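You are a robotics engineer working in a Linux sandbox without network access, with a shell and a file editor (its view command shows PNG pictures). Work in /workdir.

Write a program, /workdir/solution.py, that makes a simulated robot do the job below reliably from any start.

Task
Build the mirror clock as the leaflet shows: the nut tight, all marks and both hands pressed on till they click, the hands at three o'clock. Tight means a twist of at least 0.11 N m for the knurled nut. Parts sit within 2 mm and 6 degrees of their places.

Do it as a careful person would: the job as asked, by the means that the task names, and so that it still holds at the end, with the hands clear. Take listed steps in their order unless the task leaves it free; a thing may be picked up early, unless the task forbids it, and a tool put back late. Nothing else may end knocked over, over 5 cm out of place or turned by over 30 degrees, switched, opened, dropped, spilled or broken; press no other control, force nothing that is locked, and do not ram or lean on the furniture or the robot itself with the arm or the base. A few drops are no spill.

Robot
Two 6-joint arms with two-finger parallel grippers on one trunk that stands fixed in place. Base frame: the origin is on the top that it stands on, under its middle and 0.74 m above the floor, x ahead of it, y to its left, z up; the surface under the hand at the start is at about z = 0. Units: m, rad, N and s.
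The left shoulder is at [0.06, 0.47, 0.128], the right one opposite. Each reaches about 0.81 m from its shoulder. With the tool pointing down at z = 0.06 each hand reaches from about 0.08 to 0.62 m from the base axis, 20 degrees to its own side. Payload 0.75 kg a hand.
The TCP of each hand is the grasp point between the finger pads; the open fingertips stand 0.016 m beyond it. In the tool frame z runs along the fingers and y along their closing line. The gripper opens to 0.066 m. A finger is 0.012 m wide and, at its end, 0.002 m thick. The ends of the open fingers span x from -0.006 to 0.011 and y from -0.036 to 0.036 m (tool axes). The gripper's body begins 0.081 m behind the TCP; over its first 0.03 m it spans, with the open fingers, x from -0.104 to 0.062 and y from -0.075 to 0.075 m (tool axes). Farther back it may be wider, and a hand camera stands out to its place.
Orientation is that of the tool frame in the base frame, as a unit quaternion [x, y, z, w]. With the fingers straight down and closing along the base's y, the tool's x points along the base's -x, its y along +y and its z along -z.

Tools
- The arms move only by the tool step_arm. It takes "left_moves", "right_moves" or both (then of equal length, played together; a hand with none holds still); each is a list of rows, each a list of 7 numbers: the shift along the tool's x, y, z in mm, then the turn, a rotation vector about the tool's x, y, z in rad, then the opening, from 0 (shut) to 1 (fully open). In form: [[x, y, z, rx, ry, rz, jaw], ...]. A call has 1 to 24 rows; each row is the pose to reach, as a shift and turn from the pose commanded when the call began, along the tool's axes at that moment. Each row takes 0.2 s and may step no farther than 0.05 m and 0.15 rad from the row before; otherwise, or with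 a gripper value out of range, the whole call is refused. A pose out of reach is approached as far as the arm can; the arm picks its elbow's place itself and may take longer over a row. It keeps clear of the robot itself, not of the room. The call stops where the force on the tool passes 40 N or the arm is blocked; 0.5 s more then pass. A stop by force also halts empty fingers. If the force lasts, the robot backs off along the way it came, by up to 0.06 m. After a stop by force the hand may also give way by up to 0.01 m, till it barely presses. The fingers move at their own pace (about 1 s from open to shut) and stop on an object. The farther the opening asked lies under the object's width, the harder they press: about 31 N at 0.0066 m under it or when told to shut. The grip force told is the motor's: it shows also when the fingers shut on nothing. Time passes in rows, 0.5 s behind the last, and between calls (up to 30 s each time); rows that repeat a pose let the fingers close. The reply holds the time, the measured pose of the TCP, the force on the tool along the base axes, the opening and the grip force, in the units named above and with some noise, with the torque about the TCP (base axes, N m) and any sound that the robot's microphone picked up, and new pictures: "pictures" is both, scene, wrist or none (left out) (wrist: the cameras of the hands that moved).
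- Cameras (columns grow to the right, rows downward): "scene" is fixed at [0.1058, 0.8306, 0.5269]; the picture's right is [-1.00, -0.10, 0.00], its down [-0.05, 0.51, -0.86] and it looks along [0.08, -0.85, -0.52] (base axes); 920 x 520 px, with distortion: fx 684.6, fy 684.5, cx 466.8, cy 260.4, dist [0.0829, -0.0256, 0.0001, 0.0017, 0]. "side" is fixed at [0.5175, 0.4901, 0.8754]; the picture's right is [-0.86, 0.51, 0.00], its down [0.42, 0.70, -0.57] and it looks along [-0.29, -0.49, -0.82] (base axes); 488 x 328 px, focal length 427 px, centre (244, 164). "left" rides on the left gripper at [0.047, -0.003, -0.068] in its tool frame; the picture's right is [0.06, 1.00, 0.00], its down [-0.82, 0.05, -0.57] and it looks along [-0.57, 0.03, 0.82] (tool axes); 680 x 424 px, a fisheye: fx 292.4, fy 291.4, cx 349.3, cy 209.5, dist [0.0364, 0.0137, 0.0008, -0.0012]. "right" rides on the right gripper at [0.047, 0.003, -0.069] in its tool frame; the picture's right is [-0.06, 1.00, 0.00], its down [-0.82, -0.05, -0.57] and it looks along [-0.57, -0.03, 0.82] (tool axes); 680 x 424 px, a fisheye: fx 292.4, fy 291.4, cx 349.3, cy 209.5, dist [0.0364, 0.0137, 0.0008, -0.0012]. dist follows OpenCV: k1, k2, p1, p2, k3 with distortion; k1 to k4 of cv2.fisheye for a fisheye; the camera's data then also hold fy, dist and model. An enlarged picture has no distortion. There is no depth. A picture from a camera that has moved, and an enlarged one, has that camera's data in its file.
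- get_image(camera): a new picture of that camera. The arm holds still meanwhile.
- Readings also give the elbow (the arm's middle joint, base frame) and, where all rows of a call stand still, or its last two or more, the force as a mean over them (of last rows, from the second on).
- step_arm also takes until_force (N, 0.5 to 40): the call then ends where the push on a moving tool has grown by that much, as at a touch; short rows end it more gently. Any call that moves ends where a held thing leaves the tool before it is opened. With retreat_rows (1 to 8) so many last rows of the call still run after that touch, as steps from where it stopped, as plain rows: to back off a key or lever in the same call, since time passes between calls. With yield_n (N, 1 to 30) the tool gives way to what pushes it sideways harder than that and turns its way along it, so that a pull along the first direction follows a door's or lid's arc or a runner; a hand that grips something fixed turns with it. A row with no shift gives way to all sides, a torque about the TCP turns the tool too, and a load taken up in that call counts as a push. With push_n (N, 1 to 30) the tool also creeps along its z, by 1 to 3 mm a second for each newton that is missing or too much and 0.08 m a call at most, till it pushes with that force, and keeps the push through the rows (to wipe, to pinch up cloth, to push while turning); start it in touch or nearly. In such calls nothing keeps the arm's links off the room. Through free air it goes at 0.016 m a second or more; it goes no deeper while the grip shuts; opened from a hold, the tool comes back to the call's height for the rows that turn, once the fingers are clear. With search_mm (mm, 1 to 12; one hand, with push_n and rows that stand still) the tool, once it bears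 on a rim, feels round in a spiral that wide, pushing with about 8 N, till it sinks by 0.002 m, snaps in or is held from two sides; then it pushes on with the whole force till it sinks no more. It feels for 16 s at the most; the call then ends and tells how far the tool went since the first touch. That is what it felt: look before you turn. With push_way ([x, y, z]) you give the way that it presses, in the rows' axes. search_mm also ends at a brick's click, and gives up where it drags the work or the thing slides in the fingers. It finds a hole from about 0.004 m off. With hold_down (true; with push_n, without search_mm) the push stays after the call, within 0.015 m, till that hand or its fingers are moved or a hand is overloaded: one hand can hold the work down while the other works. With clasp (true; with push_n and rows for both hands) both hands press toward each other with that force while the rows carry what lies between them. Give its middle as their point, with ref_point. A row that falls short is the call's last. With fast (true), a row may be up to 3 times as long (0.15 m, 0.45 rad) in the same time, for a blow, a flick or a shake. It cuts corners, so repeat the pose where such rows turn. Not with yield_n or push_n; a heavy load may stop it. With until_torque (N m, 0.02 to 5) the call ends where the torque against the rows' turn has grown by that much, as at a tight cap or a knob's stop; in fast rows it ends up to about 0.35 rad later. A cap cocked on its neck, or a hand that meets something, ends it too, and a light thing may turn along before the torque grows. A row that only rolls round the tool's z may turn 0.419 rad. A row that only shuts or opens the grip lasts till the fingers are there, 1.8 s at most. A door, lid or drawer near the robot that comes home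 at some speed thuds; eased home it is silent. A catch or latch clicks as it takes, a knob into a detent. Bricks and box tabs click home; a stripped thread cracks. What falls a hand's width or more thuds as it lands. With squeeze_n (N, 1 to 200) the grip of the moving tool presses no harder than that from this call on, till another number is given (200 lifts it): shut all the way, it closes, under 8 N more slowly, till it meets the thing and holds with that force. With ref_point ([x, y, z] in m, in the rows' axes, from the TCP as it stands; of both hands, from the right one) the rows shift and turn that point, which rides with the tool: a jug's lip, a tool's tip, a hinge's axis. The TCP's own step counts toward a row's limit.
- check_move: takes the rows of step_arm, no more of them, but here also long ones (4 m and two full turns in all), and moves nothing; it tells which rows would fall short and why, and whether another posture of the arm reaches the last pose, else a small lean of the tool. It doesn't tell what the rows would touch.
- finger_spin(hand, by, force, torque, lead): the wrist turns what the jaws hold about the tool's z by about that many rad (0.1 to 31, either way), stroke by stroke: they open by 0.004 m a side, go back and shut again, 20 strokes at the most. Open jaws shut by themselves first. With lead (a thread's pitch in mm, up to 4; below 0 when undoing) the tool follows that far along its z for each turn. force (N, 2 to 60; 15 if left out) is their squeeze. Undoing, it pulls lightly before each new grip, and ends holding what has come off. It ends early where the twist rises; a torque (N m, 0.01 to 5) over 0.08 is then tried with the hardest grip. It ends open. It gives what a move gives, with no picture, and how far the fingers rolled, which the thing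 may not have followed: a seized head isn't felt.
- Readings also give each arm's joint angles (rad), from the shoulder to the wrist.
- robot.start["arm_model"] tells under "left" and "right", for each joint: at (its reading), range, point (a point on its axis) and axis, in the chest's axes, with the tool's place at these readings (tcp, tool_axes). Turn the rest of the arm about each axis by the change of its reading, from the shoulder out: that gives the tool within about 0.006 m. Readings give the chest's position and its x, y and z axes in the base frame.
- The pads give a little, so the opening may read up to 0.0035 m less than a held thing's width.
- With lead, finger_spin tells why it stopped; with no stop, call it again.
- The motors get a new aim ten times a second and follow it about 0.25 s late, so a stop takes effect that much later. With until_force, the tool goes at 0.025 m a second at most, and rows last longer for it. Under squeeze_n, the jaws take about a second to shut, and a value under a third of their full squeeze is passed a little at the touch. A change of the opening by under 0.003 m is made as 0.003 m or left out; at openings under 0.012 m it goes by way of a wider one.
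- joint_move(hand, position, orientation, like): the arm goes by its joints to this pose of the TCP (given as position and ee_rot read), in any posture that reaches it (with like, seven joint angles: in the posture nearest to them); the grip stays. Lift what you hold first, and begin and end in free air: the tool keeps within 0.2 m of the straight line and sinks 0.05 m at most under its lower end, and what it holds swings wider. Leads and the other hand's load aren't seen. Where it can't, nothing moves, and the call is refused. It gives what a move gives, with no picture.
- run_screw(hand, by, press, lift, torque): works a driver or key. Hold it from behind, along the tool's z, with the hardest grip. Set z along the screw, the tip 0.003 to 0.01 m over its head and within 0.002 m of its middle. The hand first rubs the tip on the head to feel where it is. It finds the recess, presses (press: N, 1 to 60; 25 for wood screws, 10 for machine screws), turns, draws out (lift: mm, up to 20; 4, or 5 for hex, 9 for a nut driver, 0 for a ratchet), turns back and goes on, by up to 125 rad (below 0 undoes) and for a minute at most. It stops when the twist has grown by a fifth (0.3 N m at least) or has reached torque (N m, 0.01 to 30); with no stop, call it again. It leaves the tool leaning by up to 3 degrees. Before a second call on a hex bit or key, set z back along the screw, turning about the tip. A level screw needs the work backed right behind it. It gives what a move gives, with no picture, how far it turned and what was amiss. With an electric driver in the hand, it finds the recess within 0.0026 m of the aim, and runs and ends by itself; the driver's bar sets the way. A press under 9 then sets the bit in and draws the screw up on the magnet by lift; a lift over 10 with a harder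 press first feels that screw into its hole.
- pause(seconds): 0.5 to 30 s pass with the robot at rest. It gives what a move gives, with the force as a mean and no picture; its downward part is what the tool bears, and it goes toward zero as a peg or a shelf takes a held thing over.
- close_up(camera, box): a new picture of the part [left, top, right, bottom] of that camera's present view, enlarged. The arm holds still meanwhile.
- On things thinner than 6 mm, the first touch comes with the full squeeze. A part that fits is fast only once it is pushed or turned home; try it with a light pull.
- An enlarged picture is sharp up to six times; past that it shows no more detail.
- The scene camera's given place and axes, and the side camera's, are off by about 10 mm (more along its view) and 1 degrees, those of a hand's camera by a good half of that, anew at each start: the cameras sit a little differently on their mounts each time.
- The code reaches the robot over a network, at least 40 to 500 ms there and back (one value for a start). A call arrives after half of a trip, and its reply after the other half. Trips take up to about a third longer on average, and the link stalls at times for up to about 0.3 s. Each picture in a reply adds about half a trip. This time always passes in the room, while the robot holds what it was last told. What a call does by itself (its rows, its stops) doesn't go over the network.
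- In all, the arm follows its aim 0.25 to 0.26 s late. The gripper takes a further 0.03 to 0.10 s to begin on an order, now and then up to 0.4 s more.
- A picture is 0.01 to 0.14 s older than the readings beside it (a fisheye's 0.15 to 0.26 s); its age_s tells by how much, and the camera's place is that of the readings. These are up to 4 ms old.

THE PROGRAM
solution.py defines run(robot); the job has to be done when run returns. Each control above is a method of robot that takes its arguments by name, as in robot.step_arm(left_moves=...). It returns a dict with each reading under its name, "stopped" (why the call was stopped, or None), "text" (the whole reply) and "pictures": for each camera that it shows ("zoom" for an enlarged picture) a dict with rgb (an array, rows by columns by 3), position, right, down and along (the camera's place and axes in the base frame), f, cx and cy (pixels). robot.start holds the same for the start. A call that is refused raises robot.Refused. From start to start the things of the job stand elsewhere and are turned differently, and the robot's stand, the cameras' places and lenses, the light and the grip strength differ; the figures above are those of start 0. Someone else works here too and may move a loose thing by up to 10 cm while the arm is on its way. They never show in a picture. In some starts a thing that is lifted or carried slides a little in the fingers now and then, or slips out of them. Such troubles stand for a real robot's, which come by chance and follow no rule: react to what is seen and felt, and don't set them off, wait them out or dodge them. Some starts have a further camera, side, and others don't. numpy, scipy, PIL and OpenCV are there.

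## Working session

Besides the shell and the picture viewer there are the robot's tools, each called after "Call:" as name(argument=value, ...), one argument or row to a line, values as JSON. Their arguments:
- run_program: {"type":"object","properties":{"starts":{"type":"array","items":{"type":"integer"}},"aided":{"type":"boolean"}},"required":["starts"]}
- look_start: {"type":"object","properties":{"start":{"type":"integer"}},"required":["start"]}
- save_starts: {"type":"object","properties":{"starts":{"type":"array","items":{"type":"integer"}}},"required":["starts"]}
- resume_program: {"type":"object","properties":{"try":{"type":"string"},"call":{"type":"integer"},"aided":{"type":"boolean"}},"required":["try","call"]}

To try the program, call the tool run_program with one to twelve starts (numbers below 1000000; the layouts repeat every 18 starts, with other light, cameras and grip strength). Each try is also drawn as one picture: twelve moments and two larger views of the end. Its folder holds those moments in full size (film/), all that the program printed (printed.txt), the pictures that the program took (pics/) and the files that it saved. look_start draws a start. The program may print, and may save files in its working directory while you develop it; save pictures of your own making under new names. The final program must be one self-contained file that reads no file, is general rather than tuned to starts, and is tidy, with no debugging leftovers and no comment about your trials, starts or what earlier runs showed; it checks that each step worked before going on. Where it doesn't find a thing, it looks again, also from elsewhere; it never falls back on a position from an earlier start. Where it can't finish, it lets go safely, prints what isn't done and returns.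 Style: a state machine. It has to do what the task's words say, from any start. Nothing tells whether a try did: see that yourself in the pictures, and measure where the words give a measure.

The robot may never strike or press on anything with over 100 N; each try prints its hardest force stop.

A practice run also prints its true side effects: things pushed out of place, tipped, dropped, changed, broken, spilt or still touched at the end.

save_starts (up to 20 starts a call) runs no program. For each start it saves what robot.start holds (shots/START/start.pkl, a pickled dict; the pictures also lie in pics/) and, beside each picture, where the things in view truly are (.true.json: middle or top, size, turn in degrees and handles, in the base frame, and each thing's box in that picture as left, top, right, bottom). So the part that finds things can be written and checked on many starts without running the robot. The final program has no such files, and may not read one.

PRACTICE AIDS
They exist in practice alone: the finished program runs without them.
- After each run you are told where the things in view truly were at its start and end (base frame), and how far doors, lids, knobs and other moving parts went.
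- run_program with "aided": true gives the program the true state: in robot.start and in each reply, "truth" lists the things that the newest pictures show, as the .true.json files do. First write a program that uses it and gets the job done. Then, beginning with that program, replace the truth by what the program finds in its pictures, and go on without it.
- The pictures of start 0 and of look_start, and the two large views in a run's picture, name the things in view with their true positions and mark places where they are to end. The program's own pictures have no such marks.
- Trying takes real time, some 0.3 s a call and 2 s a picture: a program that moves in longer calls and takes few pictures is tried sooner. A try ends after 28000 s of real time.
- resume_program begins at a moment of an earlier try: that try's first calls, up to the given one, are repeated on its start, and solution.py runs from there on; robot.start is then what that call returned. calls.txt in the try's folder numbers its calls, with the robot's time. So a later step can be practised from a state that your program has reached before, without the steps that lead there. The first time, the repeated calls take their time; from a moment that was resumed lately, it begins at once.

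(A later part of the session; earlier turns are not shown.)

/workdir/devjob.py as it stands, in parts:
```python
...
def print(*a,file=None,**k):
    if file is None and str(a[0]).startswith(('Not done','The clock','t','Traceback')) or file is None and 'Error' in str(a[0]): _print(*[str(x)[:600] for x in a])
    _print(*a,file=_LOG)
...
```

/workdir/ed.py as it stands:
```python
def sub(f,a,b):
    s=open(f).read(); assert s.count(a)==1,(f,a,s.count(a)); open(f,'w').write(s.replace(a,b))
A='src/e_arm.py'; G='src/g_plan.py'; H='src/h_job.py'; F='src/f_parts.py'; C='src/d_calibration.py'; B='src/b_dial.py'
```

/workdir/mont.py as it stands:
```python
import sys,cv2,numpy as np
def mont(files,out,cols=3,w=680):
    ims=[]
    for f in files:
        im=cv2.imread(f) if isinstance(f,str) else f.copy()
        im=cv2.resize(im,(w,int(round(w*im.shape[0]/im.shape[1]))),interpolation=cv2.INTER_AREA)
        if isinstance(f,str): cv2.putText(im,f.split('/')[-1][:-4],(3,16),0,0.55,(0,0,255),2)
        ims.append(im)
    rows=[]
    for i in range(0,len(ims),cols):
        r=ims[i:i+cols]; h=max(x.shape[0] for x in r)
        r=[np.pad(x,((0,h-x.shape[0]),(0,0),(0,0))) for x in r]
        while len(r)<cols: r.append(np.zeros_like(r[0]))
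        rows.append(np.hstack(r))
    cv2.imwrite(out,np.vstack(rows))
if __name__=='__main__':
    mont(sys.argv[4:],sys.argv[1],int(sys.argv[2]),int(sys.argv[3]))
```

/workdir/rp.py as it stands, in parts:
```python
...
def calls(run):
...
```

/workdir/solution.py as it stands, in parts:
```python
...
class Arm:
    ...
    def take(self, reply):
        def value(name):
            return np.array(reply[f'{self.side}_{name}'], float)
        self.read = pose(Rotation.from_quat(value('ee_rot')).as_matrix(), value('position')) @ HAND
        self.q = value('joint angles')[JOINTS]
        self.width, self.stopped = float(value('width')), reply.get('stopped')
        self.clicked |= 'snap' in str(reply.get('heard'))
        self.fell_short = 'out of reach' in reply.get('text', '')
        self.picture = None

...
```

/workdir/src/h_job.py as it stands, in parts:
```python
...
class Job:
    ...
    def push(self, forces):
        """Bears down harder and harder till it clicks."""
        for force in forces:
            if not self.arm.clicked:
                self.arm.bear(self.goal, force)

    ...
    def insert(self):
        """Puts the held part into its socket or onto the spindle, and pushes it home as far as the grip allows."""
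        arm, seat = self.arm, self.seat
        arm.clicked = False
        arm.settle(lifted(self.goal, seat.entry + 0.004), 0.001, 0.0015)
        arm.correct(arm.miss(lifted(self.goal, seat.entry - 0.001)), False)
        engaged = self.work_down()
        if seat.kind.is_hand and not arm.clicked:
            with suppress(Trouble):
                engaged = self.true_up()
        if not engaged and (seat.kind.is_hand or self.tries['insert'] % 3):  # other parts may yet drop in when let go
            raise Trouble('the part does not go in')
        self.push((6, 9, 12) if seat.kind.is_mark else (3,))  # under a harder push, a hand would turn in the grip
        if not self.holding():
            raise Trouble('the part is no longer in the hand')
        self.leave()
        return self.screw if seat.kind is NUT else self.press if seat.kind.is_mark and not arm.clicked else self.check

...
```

```bash
cd /workdir && python3 - <<'E'
from ed import *
sub(H,"""        self.push((6, 9, 12) if seat.kind.is_mark else (3,))  # under a harder push, a hand would turn in the grip
""","""        self.push([6 if seat.kind.is_mark else 3])  # under a harder push, the part would slide or turn in the grip
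""")
sub(A,"""        self.clicked |= 'snap' in str(reply.get('heard'))
""","""        for sound in re.findall('snap|pop', str(reply.get('heard'))):  # a part snaps home, and pops when it comes out again
            self.clicked = sound == 'snap'
""")
E
cat src/[a-y]_*.py > solution.py && python3 -m py_compile solution.py && cp solution.py my/final_037.py && diff my/final_029.py solution.py; sed -n 305,412p src/h_job.py
```

```text
618c618,619
<         self.clicked |= 'snap' in str(reply.get('heard'))
---
>         for sound in re.findall('snap|pop', str(reply.get('heard'))):  # a part snaps home, and pops when it comes out again
>             self.clicked = sound == 'snap'
1927c1928
<         self.push((6, 9, 12) if seat.kind.is_mark else (3,))  # under a harder push, a hand would turn in the grip
---
>         self.push([6 if seat.kind.is_mark else 3])  # under a harder push, the part would slide or turn in the grip
        self.calibrated = self.dial_seen = True
        return self.survey

    def survey(self):
        """Both arms look over their sides of the table, each time from other places."""
        self.things = []
        for arm in sorted(self.arms, key=lambda arm: arm is not self.arm):
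            self.use(arm)
            for bearing, span, heading in SURVEYS[(self.tries['survey'] - 1) % len(SURVEYS)]:
                self.travel(self.post(bearing * arm.sign, span, 0.2, heading * arm.sign, 0.4), FULL_OPENING)
                self.glance()
        return self.choose

    def choose(self):
        """Takes up the leaflet's next step: a part for it, a seat and an arm."""
        if not self.todo:
            return self.finish
        kind = self.todo[0].kind
        things = ([thing for thing in self.things if kind in thing.kinds]
                  or [thing for thing in self.things if thing.colour == kind.colour and thing.pose is None and not thing.doubts])
        if not things:
            return self.survey
        self.thing = thing = min(things, key=lambda thing: thing.doubts + 2 * (thing.sightings < 2) - self.on_dial(thing.place)
                                 + self.arm.chain.span(thing.place))
        owner = self.nearest_arm(thing.place)
        self.seat = min((seat for seat in self.todo if seat.kind is kind), key=lambda seat: sum(
            arm.chain.span((self.dial @ seat.place)[:3, 3]) ** 8 * (1 if arm is owner else -1) for arm in self.arms))
        part, relief = pose(p=thing.place - kind.centre) if thing.pose is None else thing.pose, self.relief(thing)
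        costs = {arm: plan_grasp(arm, relief, kind, part, self.dial @ self.seat.place, thing.shunned)[2] for arm in self.arms}
        self.use(min(self.arms, key=lambda arm: min(costs[arm], 500) + (arm is not owner) * (3 if thing.pose is None else 0.5)))
        return self.look

    def look(self):
        """Looks closely at the chosen thing, from further sides while it is unclear what it is or which end is up."""
        arm, thing = self.arm, self.thing
        thing.doubts += 1
        best, missed, sighted = (None, None, 0.0), 0, False

        def end_on(rays):
            return 30 * (np.abs(rays @ best[1][:3, 2]) < 0.45) if best[2] > 0.6 and best[0].is_mark else 0

        def at_thing(blobs):
            return sorted((blob for blob in blobs if blob.colour == thing.colour and norm(blob.place - thing.place) < 0.03),
                          key=lambda blob: norm(blob.place - thing.place))
        for ray in self.views(thing.place, end_on):
            blobs = at_thing(self.glance())
            size = max([0.02, *(blob.length for blob in blobs), *(2 * kind.radius for kind in thing.kinds)])
            picture = arm.zoom(thing.place, size / 2 + 0.012 + 0.015 * missed)
            fitter, blobs = Fitter(picture, arm, self.dial), at_thing(self.blobs(picture))[:1] + blobs[:1]
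            sighted |= bool(blobs)
            for blob in blobs + [thing] * (thing.pose is not None):
                kind, part, score = recognise(fitter, arm.camera(picture), blob, self.levels(blob))
                if kind and kind.is_mark and abs(ray @ part[:3, 2]) < 0.3:
                    score = min(score, 0.61)
                if score > best[2]:
                    best = kind, part, score
                if score > 0.6:
                    break
            missed += best[2] < 0.45
            if best[2] > 0.75 or missed >= min(thing.sightings, 2):
                break
        if best[2] > 0.6:
            thing.know(*best[:2])
            return self.pick if best[0] is self.seat.kind else self.choose
        if not sighted:
            self.things.remove(thing)
            if thing.sightings > 1:
                self.look_round(thing.place)
        elif thing.doubts >= 2:
            thing.kinds, thing.pose = [], None
        return self.choose

    def look_round(self, point):
        """Looks for parts near a point from above, from two sides."""
        for side in (1, -1):
            wish = unit(rot_z(self.arm.chain.bearing(point)) @ [-0.3, 0.3 * side, 1])
            with suppress(Trouble):
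                self.travel(plan_view(self.arm, self.relief(), point + 0.06 * UP, lambda rays: 40 * (1 - rays @ wish)), FULL_OPENING)
                self.glance()

    # ------------------------------------------------------------ states: moving a part

    def take(self):
        """Closes the fingers on the chosen thing. Tells whether that still lay where it was seen."""
        arm, thing, kind = self.arm, self.thing, self.seat.kind
        for again in (True, False):
            grasp, self.grip_width, _ = plan_grasp(arm, self.relief(thing), kind, thing.pose, self.dial @ self.seat.place,
                                                   thing.shunned)
            if grasp is None:
                raise Trouble('the part is out of reach')
            if not again or near(arm.hand, grasp @ VIEW, 0.02, 0.35):
                break
            self.travel(grasp @ VIEW, FULL_OPENING)
            part, score = self.measure(kind, [thing.pose], lambda shift, turn: np.r_[shift / 0.003, turn / [0.01, 0.01, 0.05]])
            if score < 0.5:
                return False
            thing.know(kind, part)
        thing.shunned.append(grasp)
        held = inv(grasp) @ thing.pose
        above = grasp @ pose(p=[0, 0, 0.016])
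        arm.go(above, self.grip_width + SPARE, via=[grasp @ pose(p=[0, 0, 0.035])], shift=0.015)
        arm.settle(grasp @ pose(p=[0, 0, 0.011]), 0.0015, 0.002)
        arm.correct(arm.miss(grasp), True)
        if arm.miss(grasp)[2] < -0.0055:
            raise Trouble('the fingers do not get down round the part')
        arm.settle(grasp, 0.002, 0.0012, 2)
        if arm.miss(grasp)[2] < -0.002:
            arm.bear(arm.hand, 0)
```

Call:
run_program(
  starts=[84,85,86,87,88,89,90,92,94,98,99,137],
)

```text
start 84: the program ran to its end; ended at 1318 s after 784 calls; force stops 0; side effects: none; picture: runs/037_start84/film.png
truly, at the start (base frame, m): centre rosette middle [0.289, 0.242, 0.013], turned -156.0 degrees; yellow round mark middle [0.197, -0.231, 0.016], turned -20.0 degrees; green round mark middle [0.204, -0.302, 0.016], turned 37.0 degrees; red diamond mark middle [0.22, -0.182, 0.016], turned -39.0 degrees; green round mark middle [0.135, -0.162, 0.016], turned -161.0 degrees; yellow round mark middle [0.127, -0.332, 0.016], turned -167.0 degrees; red diamond mark middle [0.078, -0.273, 0.016], turned -139.0 degrees; yellow round mark middle [0.172, 0.162, 0.016], turned 29.0 degrees; green round mark middle [0.17, 0.22, 0.016], turned 46.0 degrees; red diamond mark middle [0.17, 0.28, 0.016], turned 63.0 degrees; green round mark middle [0.15, 0.329, 0.016], turned 48.0 degrees; yellow round mark middle [0.091, 0.235, 0.016], turned -153.0 degrees; red diamond mark middle [0.104, 0.169, 0.016], turned -18.0 degrees; knurled nut middle [0.245, -0.347, 0.013], turned -174.0 degrees; hour hand middle [0.292, 0.159, 0.013], turned 175.0 degrees; minute hand middle [0.294, -0.207, 0.015], turned 41.0 degrees
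truly, at the end (base frame, m): centre rosette middle [0.205, -0.014, 0.041], turned 126.0 degrees; yellow round mark middle [0.288, -0.062, 0.039], turned -17.0 degrees; green round mark middle [0.253, -0.098, 0.039], turned 1.0 degrees; red diamond mark middle [0.302, -0.014, 0.039], turned -90.0 degrees; green round mark middle [0.156, -0.097, 0.039], turned -166.0 degrees; yellow round mark middle [0.12, -0.061, 0.039], turned -156.0 degrees; red diamond mark middle [0.204, -0.11, 0.039], turned 179.0 degrees; yellow round mark middle [0.121, 0.036, 0.039], turned 29.0 degrees; green round mark middle [0.254, 0.07, 0.039], turned 33.0 degrees; red diamond mark middle [0.108, -0.013, 0.039], turned 90.0 degrees; green round mark middle [0.157, 0.071, 0.039], turned 35.0 degrees; yellow round mark middle [0.289, 0.035, 0.039], turned -143.0 degrees; red diamond mark middle [0.205, 0.084, 0.039], turned -1.0 degrees; knurled nut middle [0.205, -0.013, 0.05], turned -147.0 degrees; hour hand middle [0.205, -0.037, 0.062], turned -90.0 degrees; minute hand middle [0.241, -0.013, 0.073], turned -90.0 degrees
The clock is built.

start 85: the program ran to its end; ended at 1214 s after 787 calls; force stops 0; side effects: none; picture: runs/037_start85/film.png
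truly, at the start (base frame, m): centre rosette middle [0.421, 0.207, 0.013], turned 165.0 degrees; yellow round mark middle [0.271, -0.256, 0.016], turned -11.0 degrees; green round mark middle [0.283, -0.323, 0.016], turned -78.0 degrees; red diamond mark middle [0.341, -0.215, 0.016], turned 94.0 degrees; green round mark middle [0.218, -0.23, 0.016], turned -22.0 degrees; yellow round mark middle [0.232, -0.317, 0.016], turned -38.0 degrees; red diamond mark middle [0.167, -0.277, 0.013], turned 5.0 degrees; yellow round mark middle [0.272, 0.112, 0.016], turned 29.0 degrees; green round mark middle [0.252, 0.182, 0.016], turned -79.0 degrees; red diamond mark middle [0.275, 0.262, 0.016], turned 175.0 degrees; green round mark middle [0.211, 0.216, 0.016], turned -8.0 degrees; yellow round mark middle [0.086, 0.149, 0.008], turned -173.0 degrees; red diamond mark middle [0.157, 0.054, 0.008], turned -105.0 degrees; knurled nut middle [0.348, -0.293, 0.013], turned 54.0 degrees; hour hand middle [0.41, 0.12, 0.013], turned -42.0 degrees; minute hand middle [0.396, -0.285, 0.015], turned -170.0 degrees
truly, at the end (base frame, m): centre rosette middle [0.299, -0.069, 0.041], turned 125.0 degrees; yellow round mark middle [0.382, -0.119, 0.039], turned -28.0 degrees; green round mark middle [0.346, -0.154, 0.039], turned -61.0 degrees; red diamond mark middle [0.396, -0.07, 0.039], turned 89.0 degrees; green round mark middle [0.249, -0.152, 0.039], turned -18.0 degrees; yellow round mark middle [0.214, -0.116, 0.039], turned -22.0 degrees; red diamond mark middle [0.298, -0.166, 0.039], turned -91.0 degrees; yellow round mark middle [0.384, -0.022, 0.039], turned 44.0 degrees; green round mark middle [0.349, 0.014, 0.039], turned -74.0 degrees; red diamond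 mark middle [0.202, -0.067, 0.039], turned 179.0 degrees; green round mark middle [0.252, 0.016, 0.039], turned -8.0 degrees; yellow round mark middle [0.216, -0.019, 0.039], turned -166.0 degrees; red diamond mark middle [0.301, 0.028, 0.039], turned -91.0 degrees; knurled nut middle [0.299, -0.069, 0.05], turned 71.0 degrees; hour hand middle [0.299, -0.093, 0.062], turned -92.0 degrees; minute hand middle [0.335, -0.069, 0.073], turned -91.0 degrees
The clock is built.

start 86: the program ran to its end; ended at 1233 s after 826 calls; force stops 0; side effects: none; picture: runs/037_start86/film.png
truly, at the start (base frame, m): centre rosette middle [0.437, 0.287, 0.013], turned -27.0 degrees; yellow round mark middle [0.272, -0.192, 0.016], turned -73.0 degrees; green round mark middle [0.269, -0.279, 0.016], turned 116.0 degrees; red diamond mark middle [0.32, -0.132, 0.016], turned -39.0 degrees; green round mark middle [0.224, -0.118, 0.016], turned -105.0 degrees; yellow round mark middle [0.162, -0.266, 0.011], turned 90.0 degrees; red diamond mark middle [0.215, -0.19, 0.016], turned 12.0 degrees; yellow round mark middle [0.254, 0.227, 0.016], turned 161.0 degrees; green round mark middle [0.27, 0.27, 0.016], turned 46.0 degrees; red diamond mark middle [0.274, 0.379, 0.016], turned -125.0 degrees; green round mark middle [0.203, 0.444, 0.008], turned 9.0 degrees; yellow round mark middle [0.136, 0.219, 0.008], turned 27.0 degrees; red diamond mark middle [0.203, 0.199, 0.016], turned -100.0 degrees; knurled nut middle [0.355, -0.271, 0.013], turned 104.0 degrees; hour hand middle [0.358, 0.241, 0.013], turned 70.0 degrees; minute hand middle [0.422, -0.137, 0.015], turned 48.0 degrees
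truly, at the end (base frame, m): centre rosette middle [0.302, 0.044, 0.041], turned -89.0 degrees; yellow round mark middle [0.22, -0.007, 0.039], turned -62.0 degrees; green round mark middle [0.353, -0.04, 0.039], turned 120.0 degrees; red diamond mark middle [0.206, 0.041, 0.039], turned -88.0 degrees; green round mark middle [0.256, -0.042, 0.039], turned -106.0 degrees; yellow round mark middle [0.388, -0.004, 0.039], turned -25.0 degrees; red diamond mark middle [0.305, -0.054, 0.039], turned 1.0 degrees; yellow round mark middle [0.218, 0.09, 0.039], turned 163.0 degrees; green round mark middle [0.35, 0.128, 0.039], turned -8.0 degrees; red diamond mark middle [0.4, 0.045, 0.039], turned -179.0 degrees; green round mark middle [0.253, 0.126, 0.039], turned -25.0 degrees; yellow round mark middle [0.386, 0.093, 0.039], turned 45.0 degrees; red diamond mark middle [0.301, 0.14, 0.039], turned -88.0 degrees; knurled nut middle [0.303, 0.043, 0.05], turned 137.0 degrees; hour hand middle [0.303, 0.019, 0.062], turned -89.0 degrees; minute hand middle [0.339, 0.045, 0.073], turned -88.0 degrees
The clock is built.

start 87: the program ran to its end; ended at 1351 s after 798 calls; force stops 0; side effects: none; picture: runs/037_start87/film.png
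truly, at the start (base frame, m): centre rosette middle [0.405, 0.161, 0.013], turned -23.0 degrees; yellow round mark middle [0.21, -0.271, 0.016], turned -169.0 degrees; green round mark middle [0.217, -0.317, 0.016], turned -165.0 degrees; red diamond mark middle [0.27, -0.182, 0.016], turned -39.0 degrees; green round mark middle [0.134, -0.19, 0.016], turned -116.0 degrees; yellow round mark middle [0.168, -0.3, 0.016], turned -5.0 degrees; red diamond mark middle [0.165, -0.24, 0.016], turned 12.0 degrees; yellow round mark middle [0.222, 0.162, 0.016], turned 29.0 degrees; green round mark middle [0.198, 0.208, 0.016], turned 4.0 degrees; red diamond mark middle [0.22, 0.28, 0.016], turned 63.0 degrees; green round mark middle [0.17, 0.317, 0.016], turned -91.0 degrees; yellow round mark middle [0.009, 0.163, 0.008], turned -157.0 degrees; red diamond mark middle [0.165, 0.16, 0.016], turned 114.0 degrees; knurled nut middle [0.275, -0.264, 0.013], turned -49.0 degrees; hour hand middle [0.308, 0.191, 0.013], turned 70.0 degrees; minute hand middle [0.346, -0.235, 0.015], turned -170.0 degrees
truly, at the end (base frame, m): centre rosette middle [0.251, -0.017, 0.041], turned -18.0 degrees; yellow round mark middle [0.335, -0.066, 0.039], turned -165.0 degrees; green round mark middle [0.3, -0.101, 0.039], turned -125.0 degrees; red diamond mark middle [0.349, -0.017, 0.039], turned -90.0 degrees; green round mark middle [0.203, -0.101, 0.039], turned -118.0 degrees; yellow round mark middle [0.167, -0.065, 0.039], turned 1.0 degrees; red diamond mark middle [0.251, -0.114, 0.039], turned 0.0 degrees; yellow round mark middle [0.168, 0.032, 0.039], turned 24.0 degrees; green round mark middle [0.301, 0.067, 0.039], turned 5.0 degrees; red diamond mark middle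 [0.155, -0.016, 0.039], turned 90.0 degrees; green round mark middle [0.204, 0.067, 0.039], turned -96.0 degrees; yellow round mark middle [0.336, 0.031, 0.039], turned -123.0 degrees; red diamond mark middle [0.252, 0.08, 0.039], turned 180.0 degrees; knurled nut middle [0.252, -0.017, 0.05], turned -53.0 degrees; hour hand middle [0.252, -0.041, 0.062], turned -90.0 degrees; minute hand middle [0.288, -0.016, 0.073], turned -89.0 degrees
The clock is built.

start 88: the program ran to its end; ended at 1522 s after 1004 calls; force stops 0; side effects: none; picture: runs/037_start88/film.png
truly, at the start (base frame, m): centre rosette middle [0.399, 0.217, 0.013], turned 97.0 degrees; yellow round mark middle [0.22, -0.204, 0.016], turned 18.0 degrees; green round mark middle [0.192, -0.306, 0.016], turned -130.0 degrees; red diamond mark middle [0.286, -0.177, 0.016], turned 71.0 degrees; green round mark middle [0.163, -0.164, 0.016], turned 7.0 degrees; yellow round mark middle [0.145, -0.291, 0.016], turned 123.0 degrees; red diamond mark middle [0.132, -0.215, 0.016], turned 40.0 degrees; yellow round mark middle [0.222, 0.162, 0.016], turned 29.0 degrees; green round mark middle [0.22, 0.22, 0.016], turned 46.0 degrees; red diamond mark middle [0.185, 0.351, 0.01], turned 3.0 degrees; green round mark middle [0.054, 0.232, 0.008], turned 148.0 degrees; yellow round mark middle [0.162, 0.222, 0.016], turned 97.0 degrees; red diamond mark middle [0.041, 0.124, 0.008], turned 72.0 degrees; knurled nut middle [0.263, -0.257, 0.013], turned 14.0 degrees; hour hand middle [0.328, 0.198, 0.013], turned 99.0 degrees; minute hand middle [0.346, -0.235, 0.015], turned -170.0 degrees
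truly, at the end (base frame, m): centre rosette middle [0.255, -0.012, 0.041], turned -18.0 degrees; yellow round mark middle [0.171, -0.061, 0.039], turned 116.0 degrees; green round mark middle [0.207, -0.096, 0.039], turned -112.0 degrees; red diamond mark middle [0.352, -0.011, 0.039], turned 91.0 degrees; green round mark middle [0.304, -0.096, 0.039], turned 7.0 degrees; yellow round mark middle [0.339, -0.06, 0.039], turned 118.0 degrees; red diamond mark middle [0.255, -0.109, 0.039], turned 2.0 degrees; yellow round mark middle [0.338, 0.037, 0.039], turned 45.0 degrees; green round mark middle [0.206, 0.072, 0.039], turned 48.0 degrees; red diamond mark middle [0.158, -0.013, 0.039], turned -90.0 degrees; green round mark middle [0.303, 0.072, 0.039], turned 171.0 degrees; yellow round mark middle [0.17, 0.036, 0.039], turned 93.0 degrees; red diamond mark middle [0.254, 0.085, 0.039], turned 89.0 degrees; knurled nut middle [0.255, -0.012, 0.05], turned 82.0 degrees; hour hand middle [0.255, -0.036, 0.062], turned -90.0 degrees; minute hand middle [0.29, -0.009, 0.073], turned -85.0 degrees
green mark at 4, pick: the fingers did not close on the part
The clock is built.

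start 89: the program ran to its end; ended at 1184 s after 816 calls; force stops 0; side effects: none; picture: runs/037_start89/film.png
truly, at the start (base frame, m): centre rosette middle [0.336, 0.301, 0.013], turned -122.0 degrees; yellow round mark middle [0.219, -0.256, 0.016], turned -154.0 degrees; green round mark middle [0.224, -0.347, 0.016], turned 157.0 degrees; red diamond mark middle [0.281, -0.218, 0.016], turned -92.0 degrees; green round mark middle [0.149, -0.159, 0.016], turned 59.0 degrees; yellow round mark middle [0.137, -0.319, 0.016], turned -121.0 degrees; red diamond mark middle [0.145, -0.241, 0.016], turned -176.0 degrees; yellow round mark middle [0.222, 0.162, 0.016], turned 29.0 degrees; green round mark middle [0.22, 0.22, 0.016], turned 46.0 degrees; red diamond mark middle [0.21, 0.29, 0.016], turned 88.0 degrees; green round mark middle [0.165, 0.325, 0.016], turned 94.0 degrees; yellow round mark middle [0.153, 0.212, 0.016], turned 154.0 degrees; red diamond mark middle [0.165, 0.16, 0.016], turned 114.0 degrees; knurled nut middle [0.292, -0.343, 0.013], turned -7.0 degrees; hour hand middle [0.351, 0.195, 0.013], turned 22.0 degrees; minute hand middle [0.346, -0.245, 0.015], turned 138.0 degrees
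truly, at the end (base frame, m): centre rosette middle [0.255, -0.011, 0.041], turned -162.0 degrees; yellow round mark middle [0.339, -0.06, 0.039], turned -145.0 degrees; green round mark middle [0.304, -0.095, 0.039], turned 163.0 degrees; red diamond mark middle [0.352, -0.011, 0.039], turned -89.0 degrees; green round mark middle [0.207, -0.096, 0.039], turned 62.0 degrees; yellow round mark middle [0.171, -0.06, 0.039], turned -118.0 degrees; red diamond mark middle [0.255, -0.108, 0.039], turned -180.0 degrees; yellow round mark middle [0.171, 0.037, 0.039], turned 27.0 degrees; green round mark middle [0.303, 0.073, 0.039], turned 50.0 degrees; red diamond mark middle [0.158, -0.012, 0.039], turned 91.0 degrees; green round mark middle [0.206, 0.072, 0.039], turned 24.0 degrees; yellow round mark middle [0.339, 0.037, 0.039], turned 158.0 degrees; red diamond mark middle [0.255, 0.086, 0.039], turned -179.0 degrees; knurled nut middle [0.255, -0.011, 0.05], turned 4.0 degrees; hour hand middle [0.255, -0.035, 0.062], turned -90.0 degrees; minute hand middle [0.291, -0.011, 0.073], turned -89.0 degrees
The clock is built.

start 90: the program ran to its end; ended at 1079 s after 815 calls; force stops 0; side effects: none; picture: runs/037_start90/film.png
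truly, at the start (base frame, m): centre rosette middle [0.378, 0.243, 0.013], turned -49.0 degrees; yellow round mark middle [0.259, -0.241, 0.016], turned -152.0 degrees; green round mark middle [0.287, -0.365, 0.011], turned -179.0 degrees; red diamond mark middle [0.32, -0.182, 0.016], turned -39.0 degrees; green round mark middle [0.157, -0.161, 0.011], turned -91.0 degrees; yellow round mark middle [0.165, -0.278, 0.012], turned -74.0 degrees; red diamond mark middle [0.215, -0.24, 0.016], turned 12.0 degrees; yellow round mark middle [0.272, 0.162, 0.016], turned 29.0 degrees; green round mark middle [0.27, 0.22, 0.016], turned 46.0 degrees; red diamond mark middle [0.158, 0.359, 0.008], turned -61.0 degrees; green round mark middle [0.117, 0.213, 0.008], turned 60.0 degrees; yellow round mark middle [0.218, 0.183, 0.016], turned 1.0 degrees; red diamond mark middle [0.115, 0.106, 0.008], turned -130.0 degrees; knurled nut middle [0.374, -0.329, 0.013], turned 102.0 degrees; hour hand middle [0.372, 0.149, 0.013], turned 147.0 degrees; minute hand middle [0.399, -0.248, 0.015], turned 155.0 degrees
truly, at the end (base frame, m): centre rosette middle [0.3, -0.021, 0.041], turned -55.0 degrees; yellow round mark middle [0.384, -0.07, 0.039], turned -148.0 degrees; green round mark middle [0.349, -0.106, 0.039], turned 40.0 degrees; red diamond mark middle [0.398, -0.022, 0.039], turned 0.0 degrees; green round mark middle [0.252, -0.105, 0.039], turned -127.0 degrees; yellow round mark middle [0.216, -0.069, 0.039], turned -3.0 degrees; red diamond mark middle [0.3, -0.118, 0.039], turned 90.0 degrees; yellow round mark middle [0.385, 0.027, 0.039], turned 27.0 degrees; green round mark middle [0.253, 0.063, 0.039], turned 41.0 degrees; red diamond mark middle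 [0.204, -0.021, 0.039], turned 180.0 degrees; green round mark middle [0.35, 0.063, 0.039], turned 74.0 degrees; yellow round mark middle [0.217, 0.028, 0.039], turned -8.0 degrees; red diamond mark middle [0.301, 0.076, 0.039], turned -90.0 degrees; knurled nut middle [0.301, -0.021, 0.05], turned 130.0 degrees; hour hand middle [0.3, -0.045, 0.062], turned -91.0 degrees; minute hand middle [0.336, -0.021, 0.073], turned -89.0 degrees
The clock is built.

start 92: the program ran to its end; ended at 1455 s after 916 calls; force stops 0; side effects: none; picture: runs/037_start92/film.png
truly, at the start (base frame, m): centre rosette middle [0.375, 0.244, 0.013], turned -153.0 degrees; yellow round mark middle [0.222, -0.242, 0.016], turned -73.0 degrees; green round mark middle [0.251, -0.309, 0.016], turned -4.0 degrees; red diamond mark middle [0.27, -0.182, 0.016], turned -39.0 degrees; green round mark middle [0.172, -0.161, 0.016], turned -154.0 degrees; yellow round mark middle [0.106, -0.338, 0.011], turned -86.0 degrees; red diamond mark middle [0.165, -0.24, 0.016], turned 12.0 degrees; yellow round mark middle [0.198, 0.143, 0.016], turned 57.0 degrees; green round mark middle [0.24, 0.236, 0.016], turned 86.0 degrees; red diamond mark middle [0.22, 0.28, 0.016], turned 63.0 degrees; green round mark middle [-0.007, 0.322, 0.008], turned 106.0 degrees; yellow round mark middle [0.115, 0.223, 0.012], turned 101.0 degrees; red diamond mark middle [0.037, 0.097, 0.008], turned -117.0 degrees; knurled nut middle [0.318, -0.265, 0.013], turned 115.0 degrees; hour hand middle [0.297, 0.193, 0.013], turned -65.0 degrees; minute hand middle [0.388, -0.183, 0.015], turned -75.0 degrees
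truly, at the end (base frame, m): centre rosette middle [0.255, -0.016, 0.041], turned 126.0 degrees; yellow round mark middle [0.34, -0.064, 0.039], turned -69.0 degrees; green round mark middle [0.305, -0.1, 0.039], turned 8.0 degrees; red diamond mark middle [0.353, -0.016, 0.039], turned -89.0 degrees; green round mark middle [0.208, -0.101, 0.039], turned -161.0 degrees; yellow round mark middle [0.172, -0.065, 0.039], turned 89.0 degrees; red diamond mark middle [0.256, -0.113, 0.039], turned 1.0 degrees; yellow round mark middle [0.171, 0.032, 0.039], turned 51.0 degrees; green round mark middle [0.303, 0.068, 0.039], turned 86.0 degrees; red diamond mark middle [0.159, -0.017, 0.039], turned 90.0 degrees; green round mark middle [0.206, 0.067, 0.039], turned 166.0 degrees; yellow round mark middle [0.339, 0.033, 0.039], turned -131.0 degrees; red diamond mark middle [0.255, 0.081, 0.039], turned -90.0 degrees; knurled nut middle [0.256, -0.016, 0.05], turned 128.0 degrees; hour hand middle [0.256, -0.04, 0.062], turned -90.0 degrees; minute hand middle [0.291, -0.016, 0.073], turned -90.0 degrees
green mark at 4, pick: the fingers did not close on the part
The clock is built.

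start 94: the program ran to its end; ended at 1102 s after 903 calls; force stops 0; side effects: none; picture: runs/037_start94/film.png
truly, at the start (base frame, m): centre rosette middle [0.403, 0.262, 0.013], turned 17.0 degrees; yellow round mark middle [0.272, -0.292, 0.016], turned -73.0 degrees; green round mark middle [0.274, -0.352, 0.016], turned -56.0 degrees; red diamond mark middle [0.32, -0.232, 0.016], turned -39.0 degrees; green round mark middle [0.246, -0.235, 0.016], turned -163.0 degrees; yellow round mark middle [0.202, -0.351, 0.016], turned -22.0 degrees; red diamond mark middle [0.154, -0.277, 0.01], turned 100.0 degrees; yellow round mark middle [0.272, 0.112, 0.016], turned 29.0 degrees; green round mark middle [0.262, 0.215, 0.016], turned -163.0 degrees; red diamond mark middle [0.277, 0.288, 0.013], turned 74.0 degrees; green round mark middle [0.185, 0.239, 0.016], turned -43.0 degrees; yellow round mark middle [0.06, 0.162, 0.008], turned 127.0 degrees; red diamond mark middle [0.057, 0.071, 0.008], turned -61.0 degrees; knurled nut middle [0.381, -0.365, 0.013], turned -31.0 degrees; hour hand middle [0.404, 0.152, 0.013], turned 29.0 degrees; minute hand middle [0.415, -0.286, 0.015], turned -164.0 degrees
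truly, at the end (base frame, m): centre rosette middle [0.3, -0.073, 0.041], turned -17.0 degrees; yellow round mark middle [0.384, -0.12, 0.039], turned -61.0 degrees; green round mark middle [0.349, -0.156, 0.039], turned -48.0 degrees; red diamond mark middle [0.397, -0.072, 0.039], turned 1.0 degrees; green round mark middle [0.252, -0.157, 0.039], turned -159.0 degrees; yellow round mark middle [0.216, -0.122, 0.039], turned -4.0 degrees; red diamond mark middle [0.301, -0.17, 0.039], turned -180.0 degrees; yellow round mark middle [0.383, -0.023, 0.039], turned 31.0 degrees; green round mark middle [0.347, 0.012, 0.039], turned -9.0 degrees; red diamond mark middle [0.298, 0.024, 0.039], turned 1.0 degrees; green round mark middle [0.25, 0.011, 0.039], turned -42.0 degrees; yellow round mark middle [0.215, -0.025, 0.039], turned 129.0 degrees; red diamond mark middle [0.203, -0.074, 0.039], turned -179.0 degrees; knurled nut middle [0.3, -0.073, 0.05], turned -4.0 degrees; hour hand middle [0.299, -0.097, 0.062], turned -91.0 degrees; minute hand middle [0.335, -0.073, 0.073], turned -90.0 degrees
The clock is built.

start 98: the program ran to its end; ended at 1141 s after 954 calls; force stops 0; side effects: none; picture: runs/037_start98/film.png
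truly, at the start (base frame, m): centre rosette middle [0.431, 0.294, 0.013], turned -27.0 degrees; yellow round mark middle [0.272, -0.192, 0.016], turned -73.0 degrees; green round mark middle [0.231, -0.281, 0.016], turned 12.0 degrees; red diamond mark middle [0.343, -0.122, 0.016], turned -179.0 degrees; green round mark middle [0.19, -0.106, 0.016], turned -157.0 degrees; yellow round mark middle [0.165, -0.303, 0.012], turned 156.0 degrees; red diamond mark middle [0.163, -0.151, 0.012], turned 29.0 degrees; yellow round mark middle [0.272, 0.187, 0.016], turned 98.0 degrees; green round mark middle [0.267, 0.291, 0.016], turned -32.0 degrees; red diamond mark middle [0.276, 0.359, 0.016], turned -77.0 degrees; green round mark middle [0.156, 0.375, 0.011], turned -87.0 degrees; yellow round mark middle [0.2, 0.293, 0.016], turned -13.0 degrees; red diamond mark middle [0.065, 0.154, 0.008], turned 163.0 degrees; knurled nut middle [0.313, -0.256, 0.013], turned 106.0 degrees; hour hand middle [0.335, 0.225, 0.013], turned -1.0 degrees; minute hand middle [0.389, -0.141, 0.015], turned -1.0 degrees
truly, at the end (base frame, m): centre rosette middle [0.303, 0.037, 0.041], turned -91.0 degrees; yellow round mark middle [0.387, -0.013, 0.039], turned -74.0 degrees; green round mark middle [0.351, -0.048, 0.039], turned 56.0 degrees; red diamond mark middle [0.206, 0.038, 0.039], turned 179.0 degrees; green round mark middle [0.254, -0.047, 0.039], turned -121.0 degrees; yellow round mark middle [0.219, -0.011, 0.039], turned 169.0 degrees; red diamond mark middle [0.302, -0.06, 0.039], turned -91.0 degrees; yellow round mark middle [0.22, 0.086, 0.039], turned 92.0 degrees; green round mark middle [0.353, 0.12, 0.039], turned -40.0 degrees; red diamond mark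 middle [0.4, 0.035, 0.039], turned -91.0 degrees; green round mark middle [0.256, 0.121, 0.039], turned 84.0 degrees; yellow round mark middle [0.388, 0.084, 0.039], turned -18.0 degrees; red diamond mark middle [0.304, 0.134, 0.039], turned 179.0 degrees; knurled nut middle [0.303, 0.037, 0.05], turned 108.0 degrees; hour hand middle [0.303, 0.013, 0.062], turned -91.0 degrees; minute hand middle [0.339, 0.036, 0.073], turned -91.0 degrees
The clock is built.

start 99: the program ran to its end; ended at 1077 s after 792 calls; force stops 0; side effects: none; picture: runs/037_start99/film.png
truly, at the start (base frame, m): centre rosette middle [0.429, 0.35, 0.013], turned 175.0 degrees; yellow round mark middle [0.271, -0.178, 0.016], turned 83.0 degrees; green round mark middle [0.295, -0.293, 0.016], turned 138.0 degrees; red diamond mark middle [0.344, -0.136, 0.016], turned -83.0 degrees; green round mark middle [0.182, -0.107, 0.016], turned 85.0 degrees; yellow round mark middle [0.187, -0.266, 0.016], turned -119.0 degrees; red diamond mark middle [0.205, -0.177, 0.016], turned -14.0 degrees; yellow round mark middle [0.28, 0.217, 0.016], turned 83.0 degrees; green round mark middle [0.27, 0.27, 0.016], turned 46.0 degrees; red diamond mark middle [0.28, 0.37, 0.016], turned -132.0 degrees; green round mark middle [0.195, 0.421, 0.008], turned 166.0 degrees; yellow round mark middle [0.149, 0.277, 0.008], turned -122.0 degrees; red diamond mark middle [0.12, 0.152, 0.008], turned 176.0 degrees; knurled nut middle [0.325, -0.195, 0.013], turned 17.0 degrees; hour hand middle [0.344, 0.229, 0.013], turned 157.0 degrees; minute hand middle [0.396, -0.185, 0.015], turned -170.0 degrees
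truly, at the end (base frame, m): centre rosette middle [0.297, 0.054, 0.041], turned 128.0 degrees; yellow round mark middle [0.383, 0.008, 0.039], turned 51.0 degrees; green round mark middle [0.349, -0.029, 0.039], turned 143.0 degrees; red diamond mark middle [0.201, 0.05, 0.039], turned -88.0 degrees; yellow round mark middle [0.215, 0.002, 0.039], turned -115.0 degrees; red diamond mark middle [0.301, -0.044, 0.039], turned 3.0 degrees; yellow round mark middle [0.212, 0.099, 0.039], turned 75.0 degrees; green round mark middle [0.343, 0.139, 0.039], turned 41.0 degrees; red diamond mark middle [0.395, 0.057, 0.039], turned -178.0 degrees; green round mark middle [0.246, 0.136, 0.039], turned 146.0 degrees; yellow round mark middle [0.38, 0.105, 0.039], turned -110.0 degrees; red diamond mark middle [0.294, 0.15, 0.039], turned -178.0 degrees; knurled nut middle [0.298, 0.053, 0.05], turned 37.0 degrees; hour hand middle [0.299, 0.03, 0.062], turned -88.0 degrees; minute hand middle [0.334, 0.054, 0.073], turned -88.0 degrees; clock dial middle [0.298, 0.053, 0.041], turned -88.0 degrees
The clock is built.

start 137: the program ran to its end; ended at 1723 s after 1086 calls; force stops 0; side effects: none; picture: runs/037_start137/film.png
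truly, at the start (base frame, m): centre rosette middle [0.427, 0.195, 0.013], turned -176.0 degrees; yellow round mark middle [0.272, -0.342, 0.016], turned -73.0 degrees; green round mark middle [0.232, -0.467, 0.011], turned 177.0 degrees; red diamond mark middle [0.348, -0.274, 0.016], turned -6.0 degrees; green round mark middle [0.213, -0.27, 0.016], turned 97.0 degrees; yellow round mark middle [0.177, -0.466, 0.011], turned -173.0 degrees; red diamond mark middle [0.215, -0.34, 0.016], turned 12.0 degrees; yellow round mark middle [0.272, 0.062, 0.016], turned 29.0 degrees; green round mark middle [0.27, 0.12, 0.016], turned 46.0 degrees; red diamond mark middle [0.27, 0.18, 0.016], turned 63.0 degrees; green round mark middle [0.218, 0.205, 0.016], turned 152.0 degrees; yellow round mark middle [0.115, 0.109, 0.008], turned 101.0 degrees; red diamond mark middle [0.164, 0.095, 0.012], turned -160.0 degrees; knurled nut middle [0.333, -0.454, 0.011], turned -72.0 degrees; hour hand middle [0.325, 0.081, 0.013], turned 117.0 degrees; minute hand middle [0.396, -0.335, 0.015], turned -170.0 degrees
truly, at the end (base frame, m): centre rosette middle [0.301, -0.116, 0.041], turned 125.0 degrees; yellow round mark middle [0.217, -0.163, 0.039], turned -50.0 degrees; green round mark middle [0.349, -0.2, 0.039], turned 54.0 degrees; red diamond mark middle [0.398, -0.117, 0.039], turned 0.0 degrees; green round mark middle [0.252, -0.199, 0.039], turned 94.0 degrees; yellow round mark middle [0.385, -0.165, 0.039], turned -68.0 degrees; red diamond mark middle [0.3, -0.213, 0.039], turned 0.0 degrees; yellow round mark middle [0.386, -0.068, 0.039], turned 18.0 degrees; green round mark middle [0.254, -0.031, 0.039], turned 39.0 degrees; red diamond mark middle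 [0.204, -0.115, 0.039], turned 90.0 degrees; green round mark middle [0.351, -0.032, 0.039], turned 161.0 degrees; yellow round mark middle [0.218, -0.066, 0.039], turned 106.0 degrees; red diamond mark middle [0.302, -0.019, 0.039], turned -91.0 degrees; knurled nut middle [0.301, -0.116, 0.05], turned 51.0 degrees; hour hand middle [0.301, -0.14, 0.062], turned -90.0 degrees; minute hand middle [0.337, -0.118, 0.073], turned -93.0 degrees
The clock is built.
```

```bash
cd /workdir && cmp solution.py my/final_037.py && echo "solution.py is final_037"; ls runs/037_start99/pics | grep png | tail -14 | tr '\n' ' '; echo; ls runs/037_start88/pics | grep png | tail -22 | tr '\n' ' '; echo; tail -62 runs/037_start88/calls.txt | tr '\n' ';'
```

```text
solution.py is final_037
796_left.png 797_zoom.png 808_left.png 809_zoom.png 813_right.png 814_zoom.png 818_right.png 819_zoom.png 827_right.png 828_zoom.png 839_right.png 840_zoom.png 848_right.png 849_zoom.png 
898_right.png 899_zoom.png 915_right.png 916_zoom.png 928_right.png 929_zoom.png 933_left.png 934_zoom.png 937_left.png 938_zoom.png 949_left.png 950_zoom.png 960_left.png 961_zoom.png 969_left.png 970_zoom.png 983_left.png 984_zoom.png 988_right.png 989_zoom.png 992_right.png 993_zoom.png 
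943 1436.7 s pause;944 1437.0 s get_image;945 1437.6 s close_up;946 1439.6 s step_arm;947 1441.0 s step_arm;948 1442.5 s step_arm;949 1443.7 s step_arm;950 1445.1 s step_arm;951 1448.0 s step_arm;952 1449.3 s pause;953 1449.6 s get_image;954 1450.3 s close_up;955 1453.6 s step_arm;956 1454.9 s pause;957 1455.2 s get_image;958 1455.7 s close_up;959 1457.6 s step_arm;960 1458.8 s step_arm;961 1460.1 s step_arm;962 1461.3 s step_arm;963 1462.5 s step_arm;964 1463.8 s step_arm;965 1464.9 s step_arm;966 1466.2 s pause;967 1466.5 s get_image;968 1467.1 s close_up;969 1468.6 s step_arm;970 1469.9 s step_arm;971 1471.1 s step_arm;972 1472.3 s step_arm;973 1473.5 s step_arm;974 1474.9 s step_arm;975 1476.3 s step_arm;976 1477.7 s pause;977 1478.0 s get_image;978 1478.7 s close_up;979 1480.7 s step_arm;980 1482.1 s step_arm;981 1483.6 s step_arm;982 1484.8 s step_arm;983 1486.4 s step_arm;984 1489.6 s step_arm;985 1490.9 s pause;986 1491.2 s get_image;987 1491.9 s close_up;988 1495.2 s step_arm;989 1497.0 s step_arm;990 1498.3 s step_arm;991 1499.5 s step_arm;992 1500.9 s step_arm;993 1502.3 s step_arm;994 1503.8 s step_arm;995 1505.3 s step_arm;996 1506.7 s step_arm;997 1508.1 s step_arm;998 1509.5 s step_arm;999 1511.0 s step_arm;1000 1514.0 s step_arm;1001 1515.3 s pause;1002 1515.6 s get_image;1003 1516.3 s close_up;1004 1521.6 s step_arm;
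```

View /workdir/runs/037_start99/film.png

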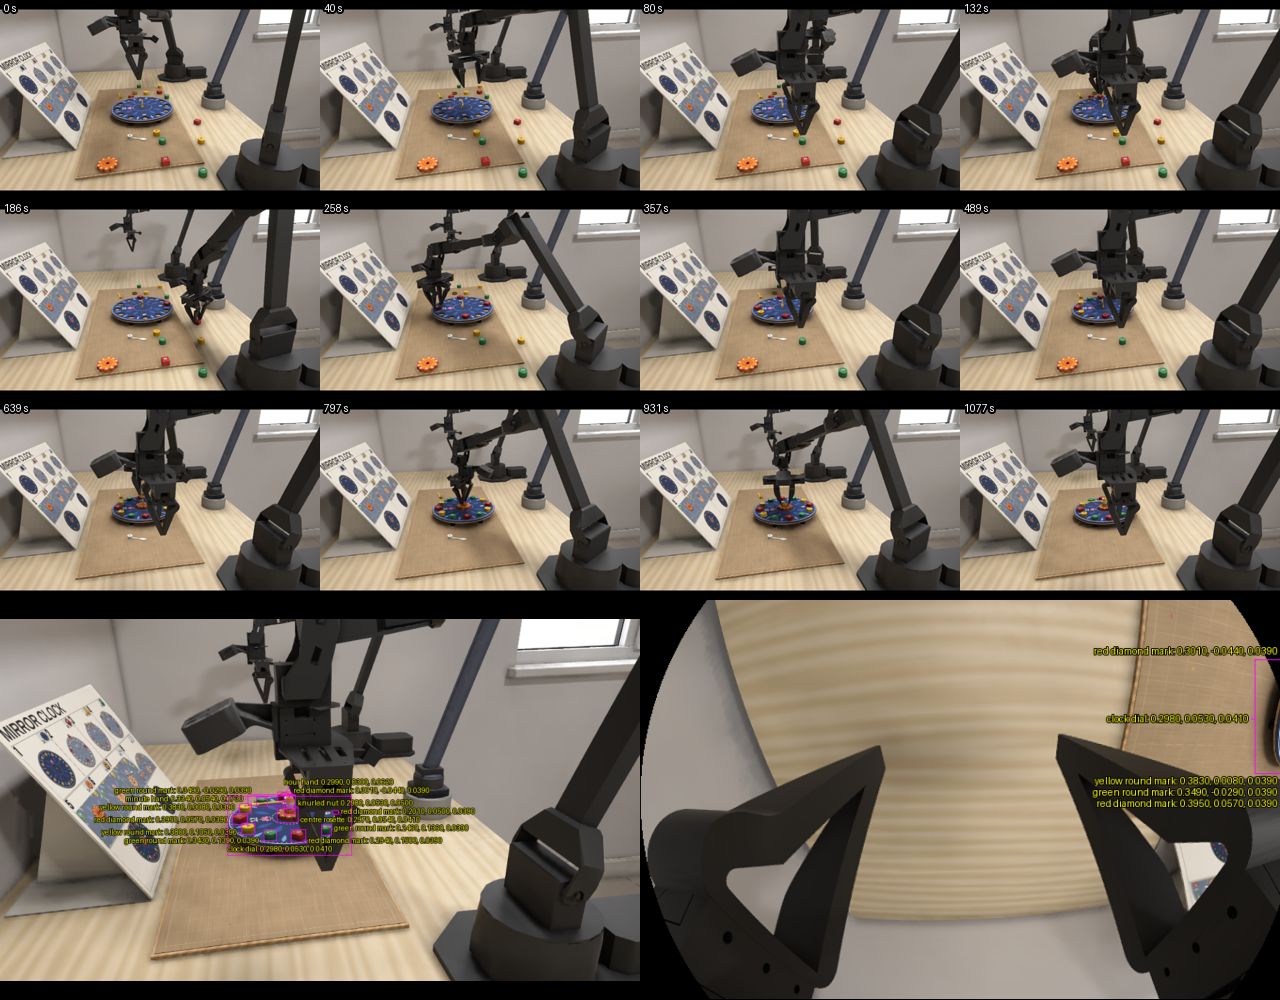

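```bash
cd /workdir && A=runs/037_start99/pics; B=runs/037_start88/pics; python3 mont.py /tmp/m1.png 2 800 $A/848_right.png $A/839_right.png $A/808_left.png $A/796_left.png; python3 - <<'E'
import re
L=open('/workdir/runs/037_start88/calls.txt').read().split('\n')
print([l for l in L if 'close_up' in l][-6:])
E
ls $B | grep png | sort -n | tail -14 | tr '\n' ' '; python3 mont.py /tmp/m2.png 3 560 $(ls $B | grep zoom.png | sort -n | tail -6 | sed "s#^#$B/#")
```

```text
['954 1450.3 s close_up', '958 1455.7 s close_up', '968 1467.1 s close_up', '978 1478.7 s close_up', '987 1491.9 s close_up', '1003 1516.3 s close_up']
1009_right.png 1010_zoom.png 1018_right.png 1019_zoom.png 1022_right.png 1023_zoom.png 1032_right.png 1033_zoom.png 1042_right.png 1043_zoom.png 1051_right.png 1052_zoom.png 1068_right.png 1069_zoom.png 
```

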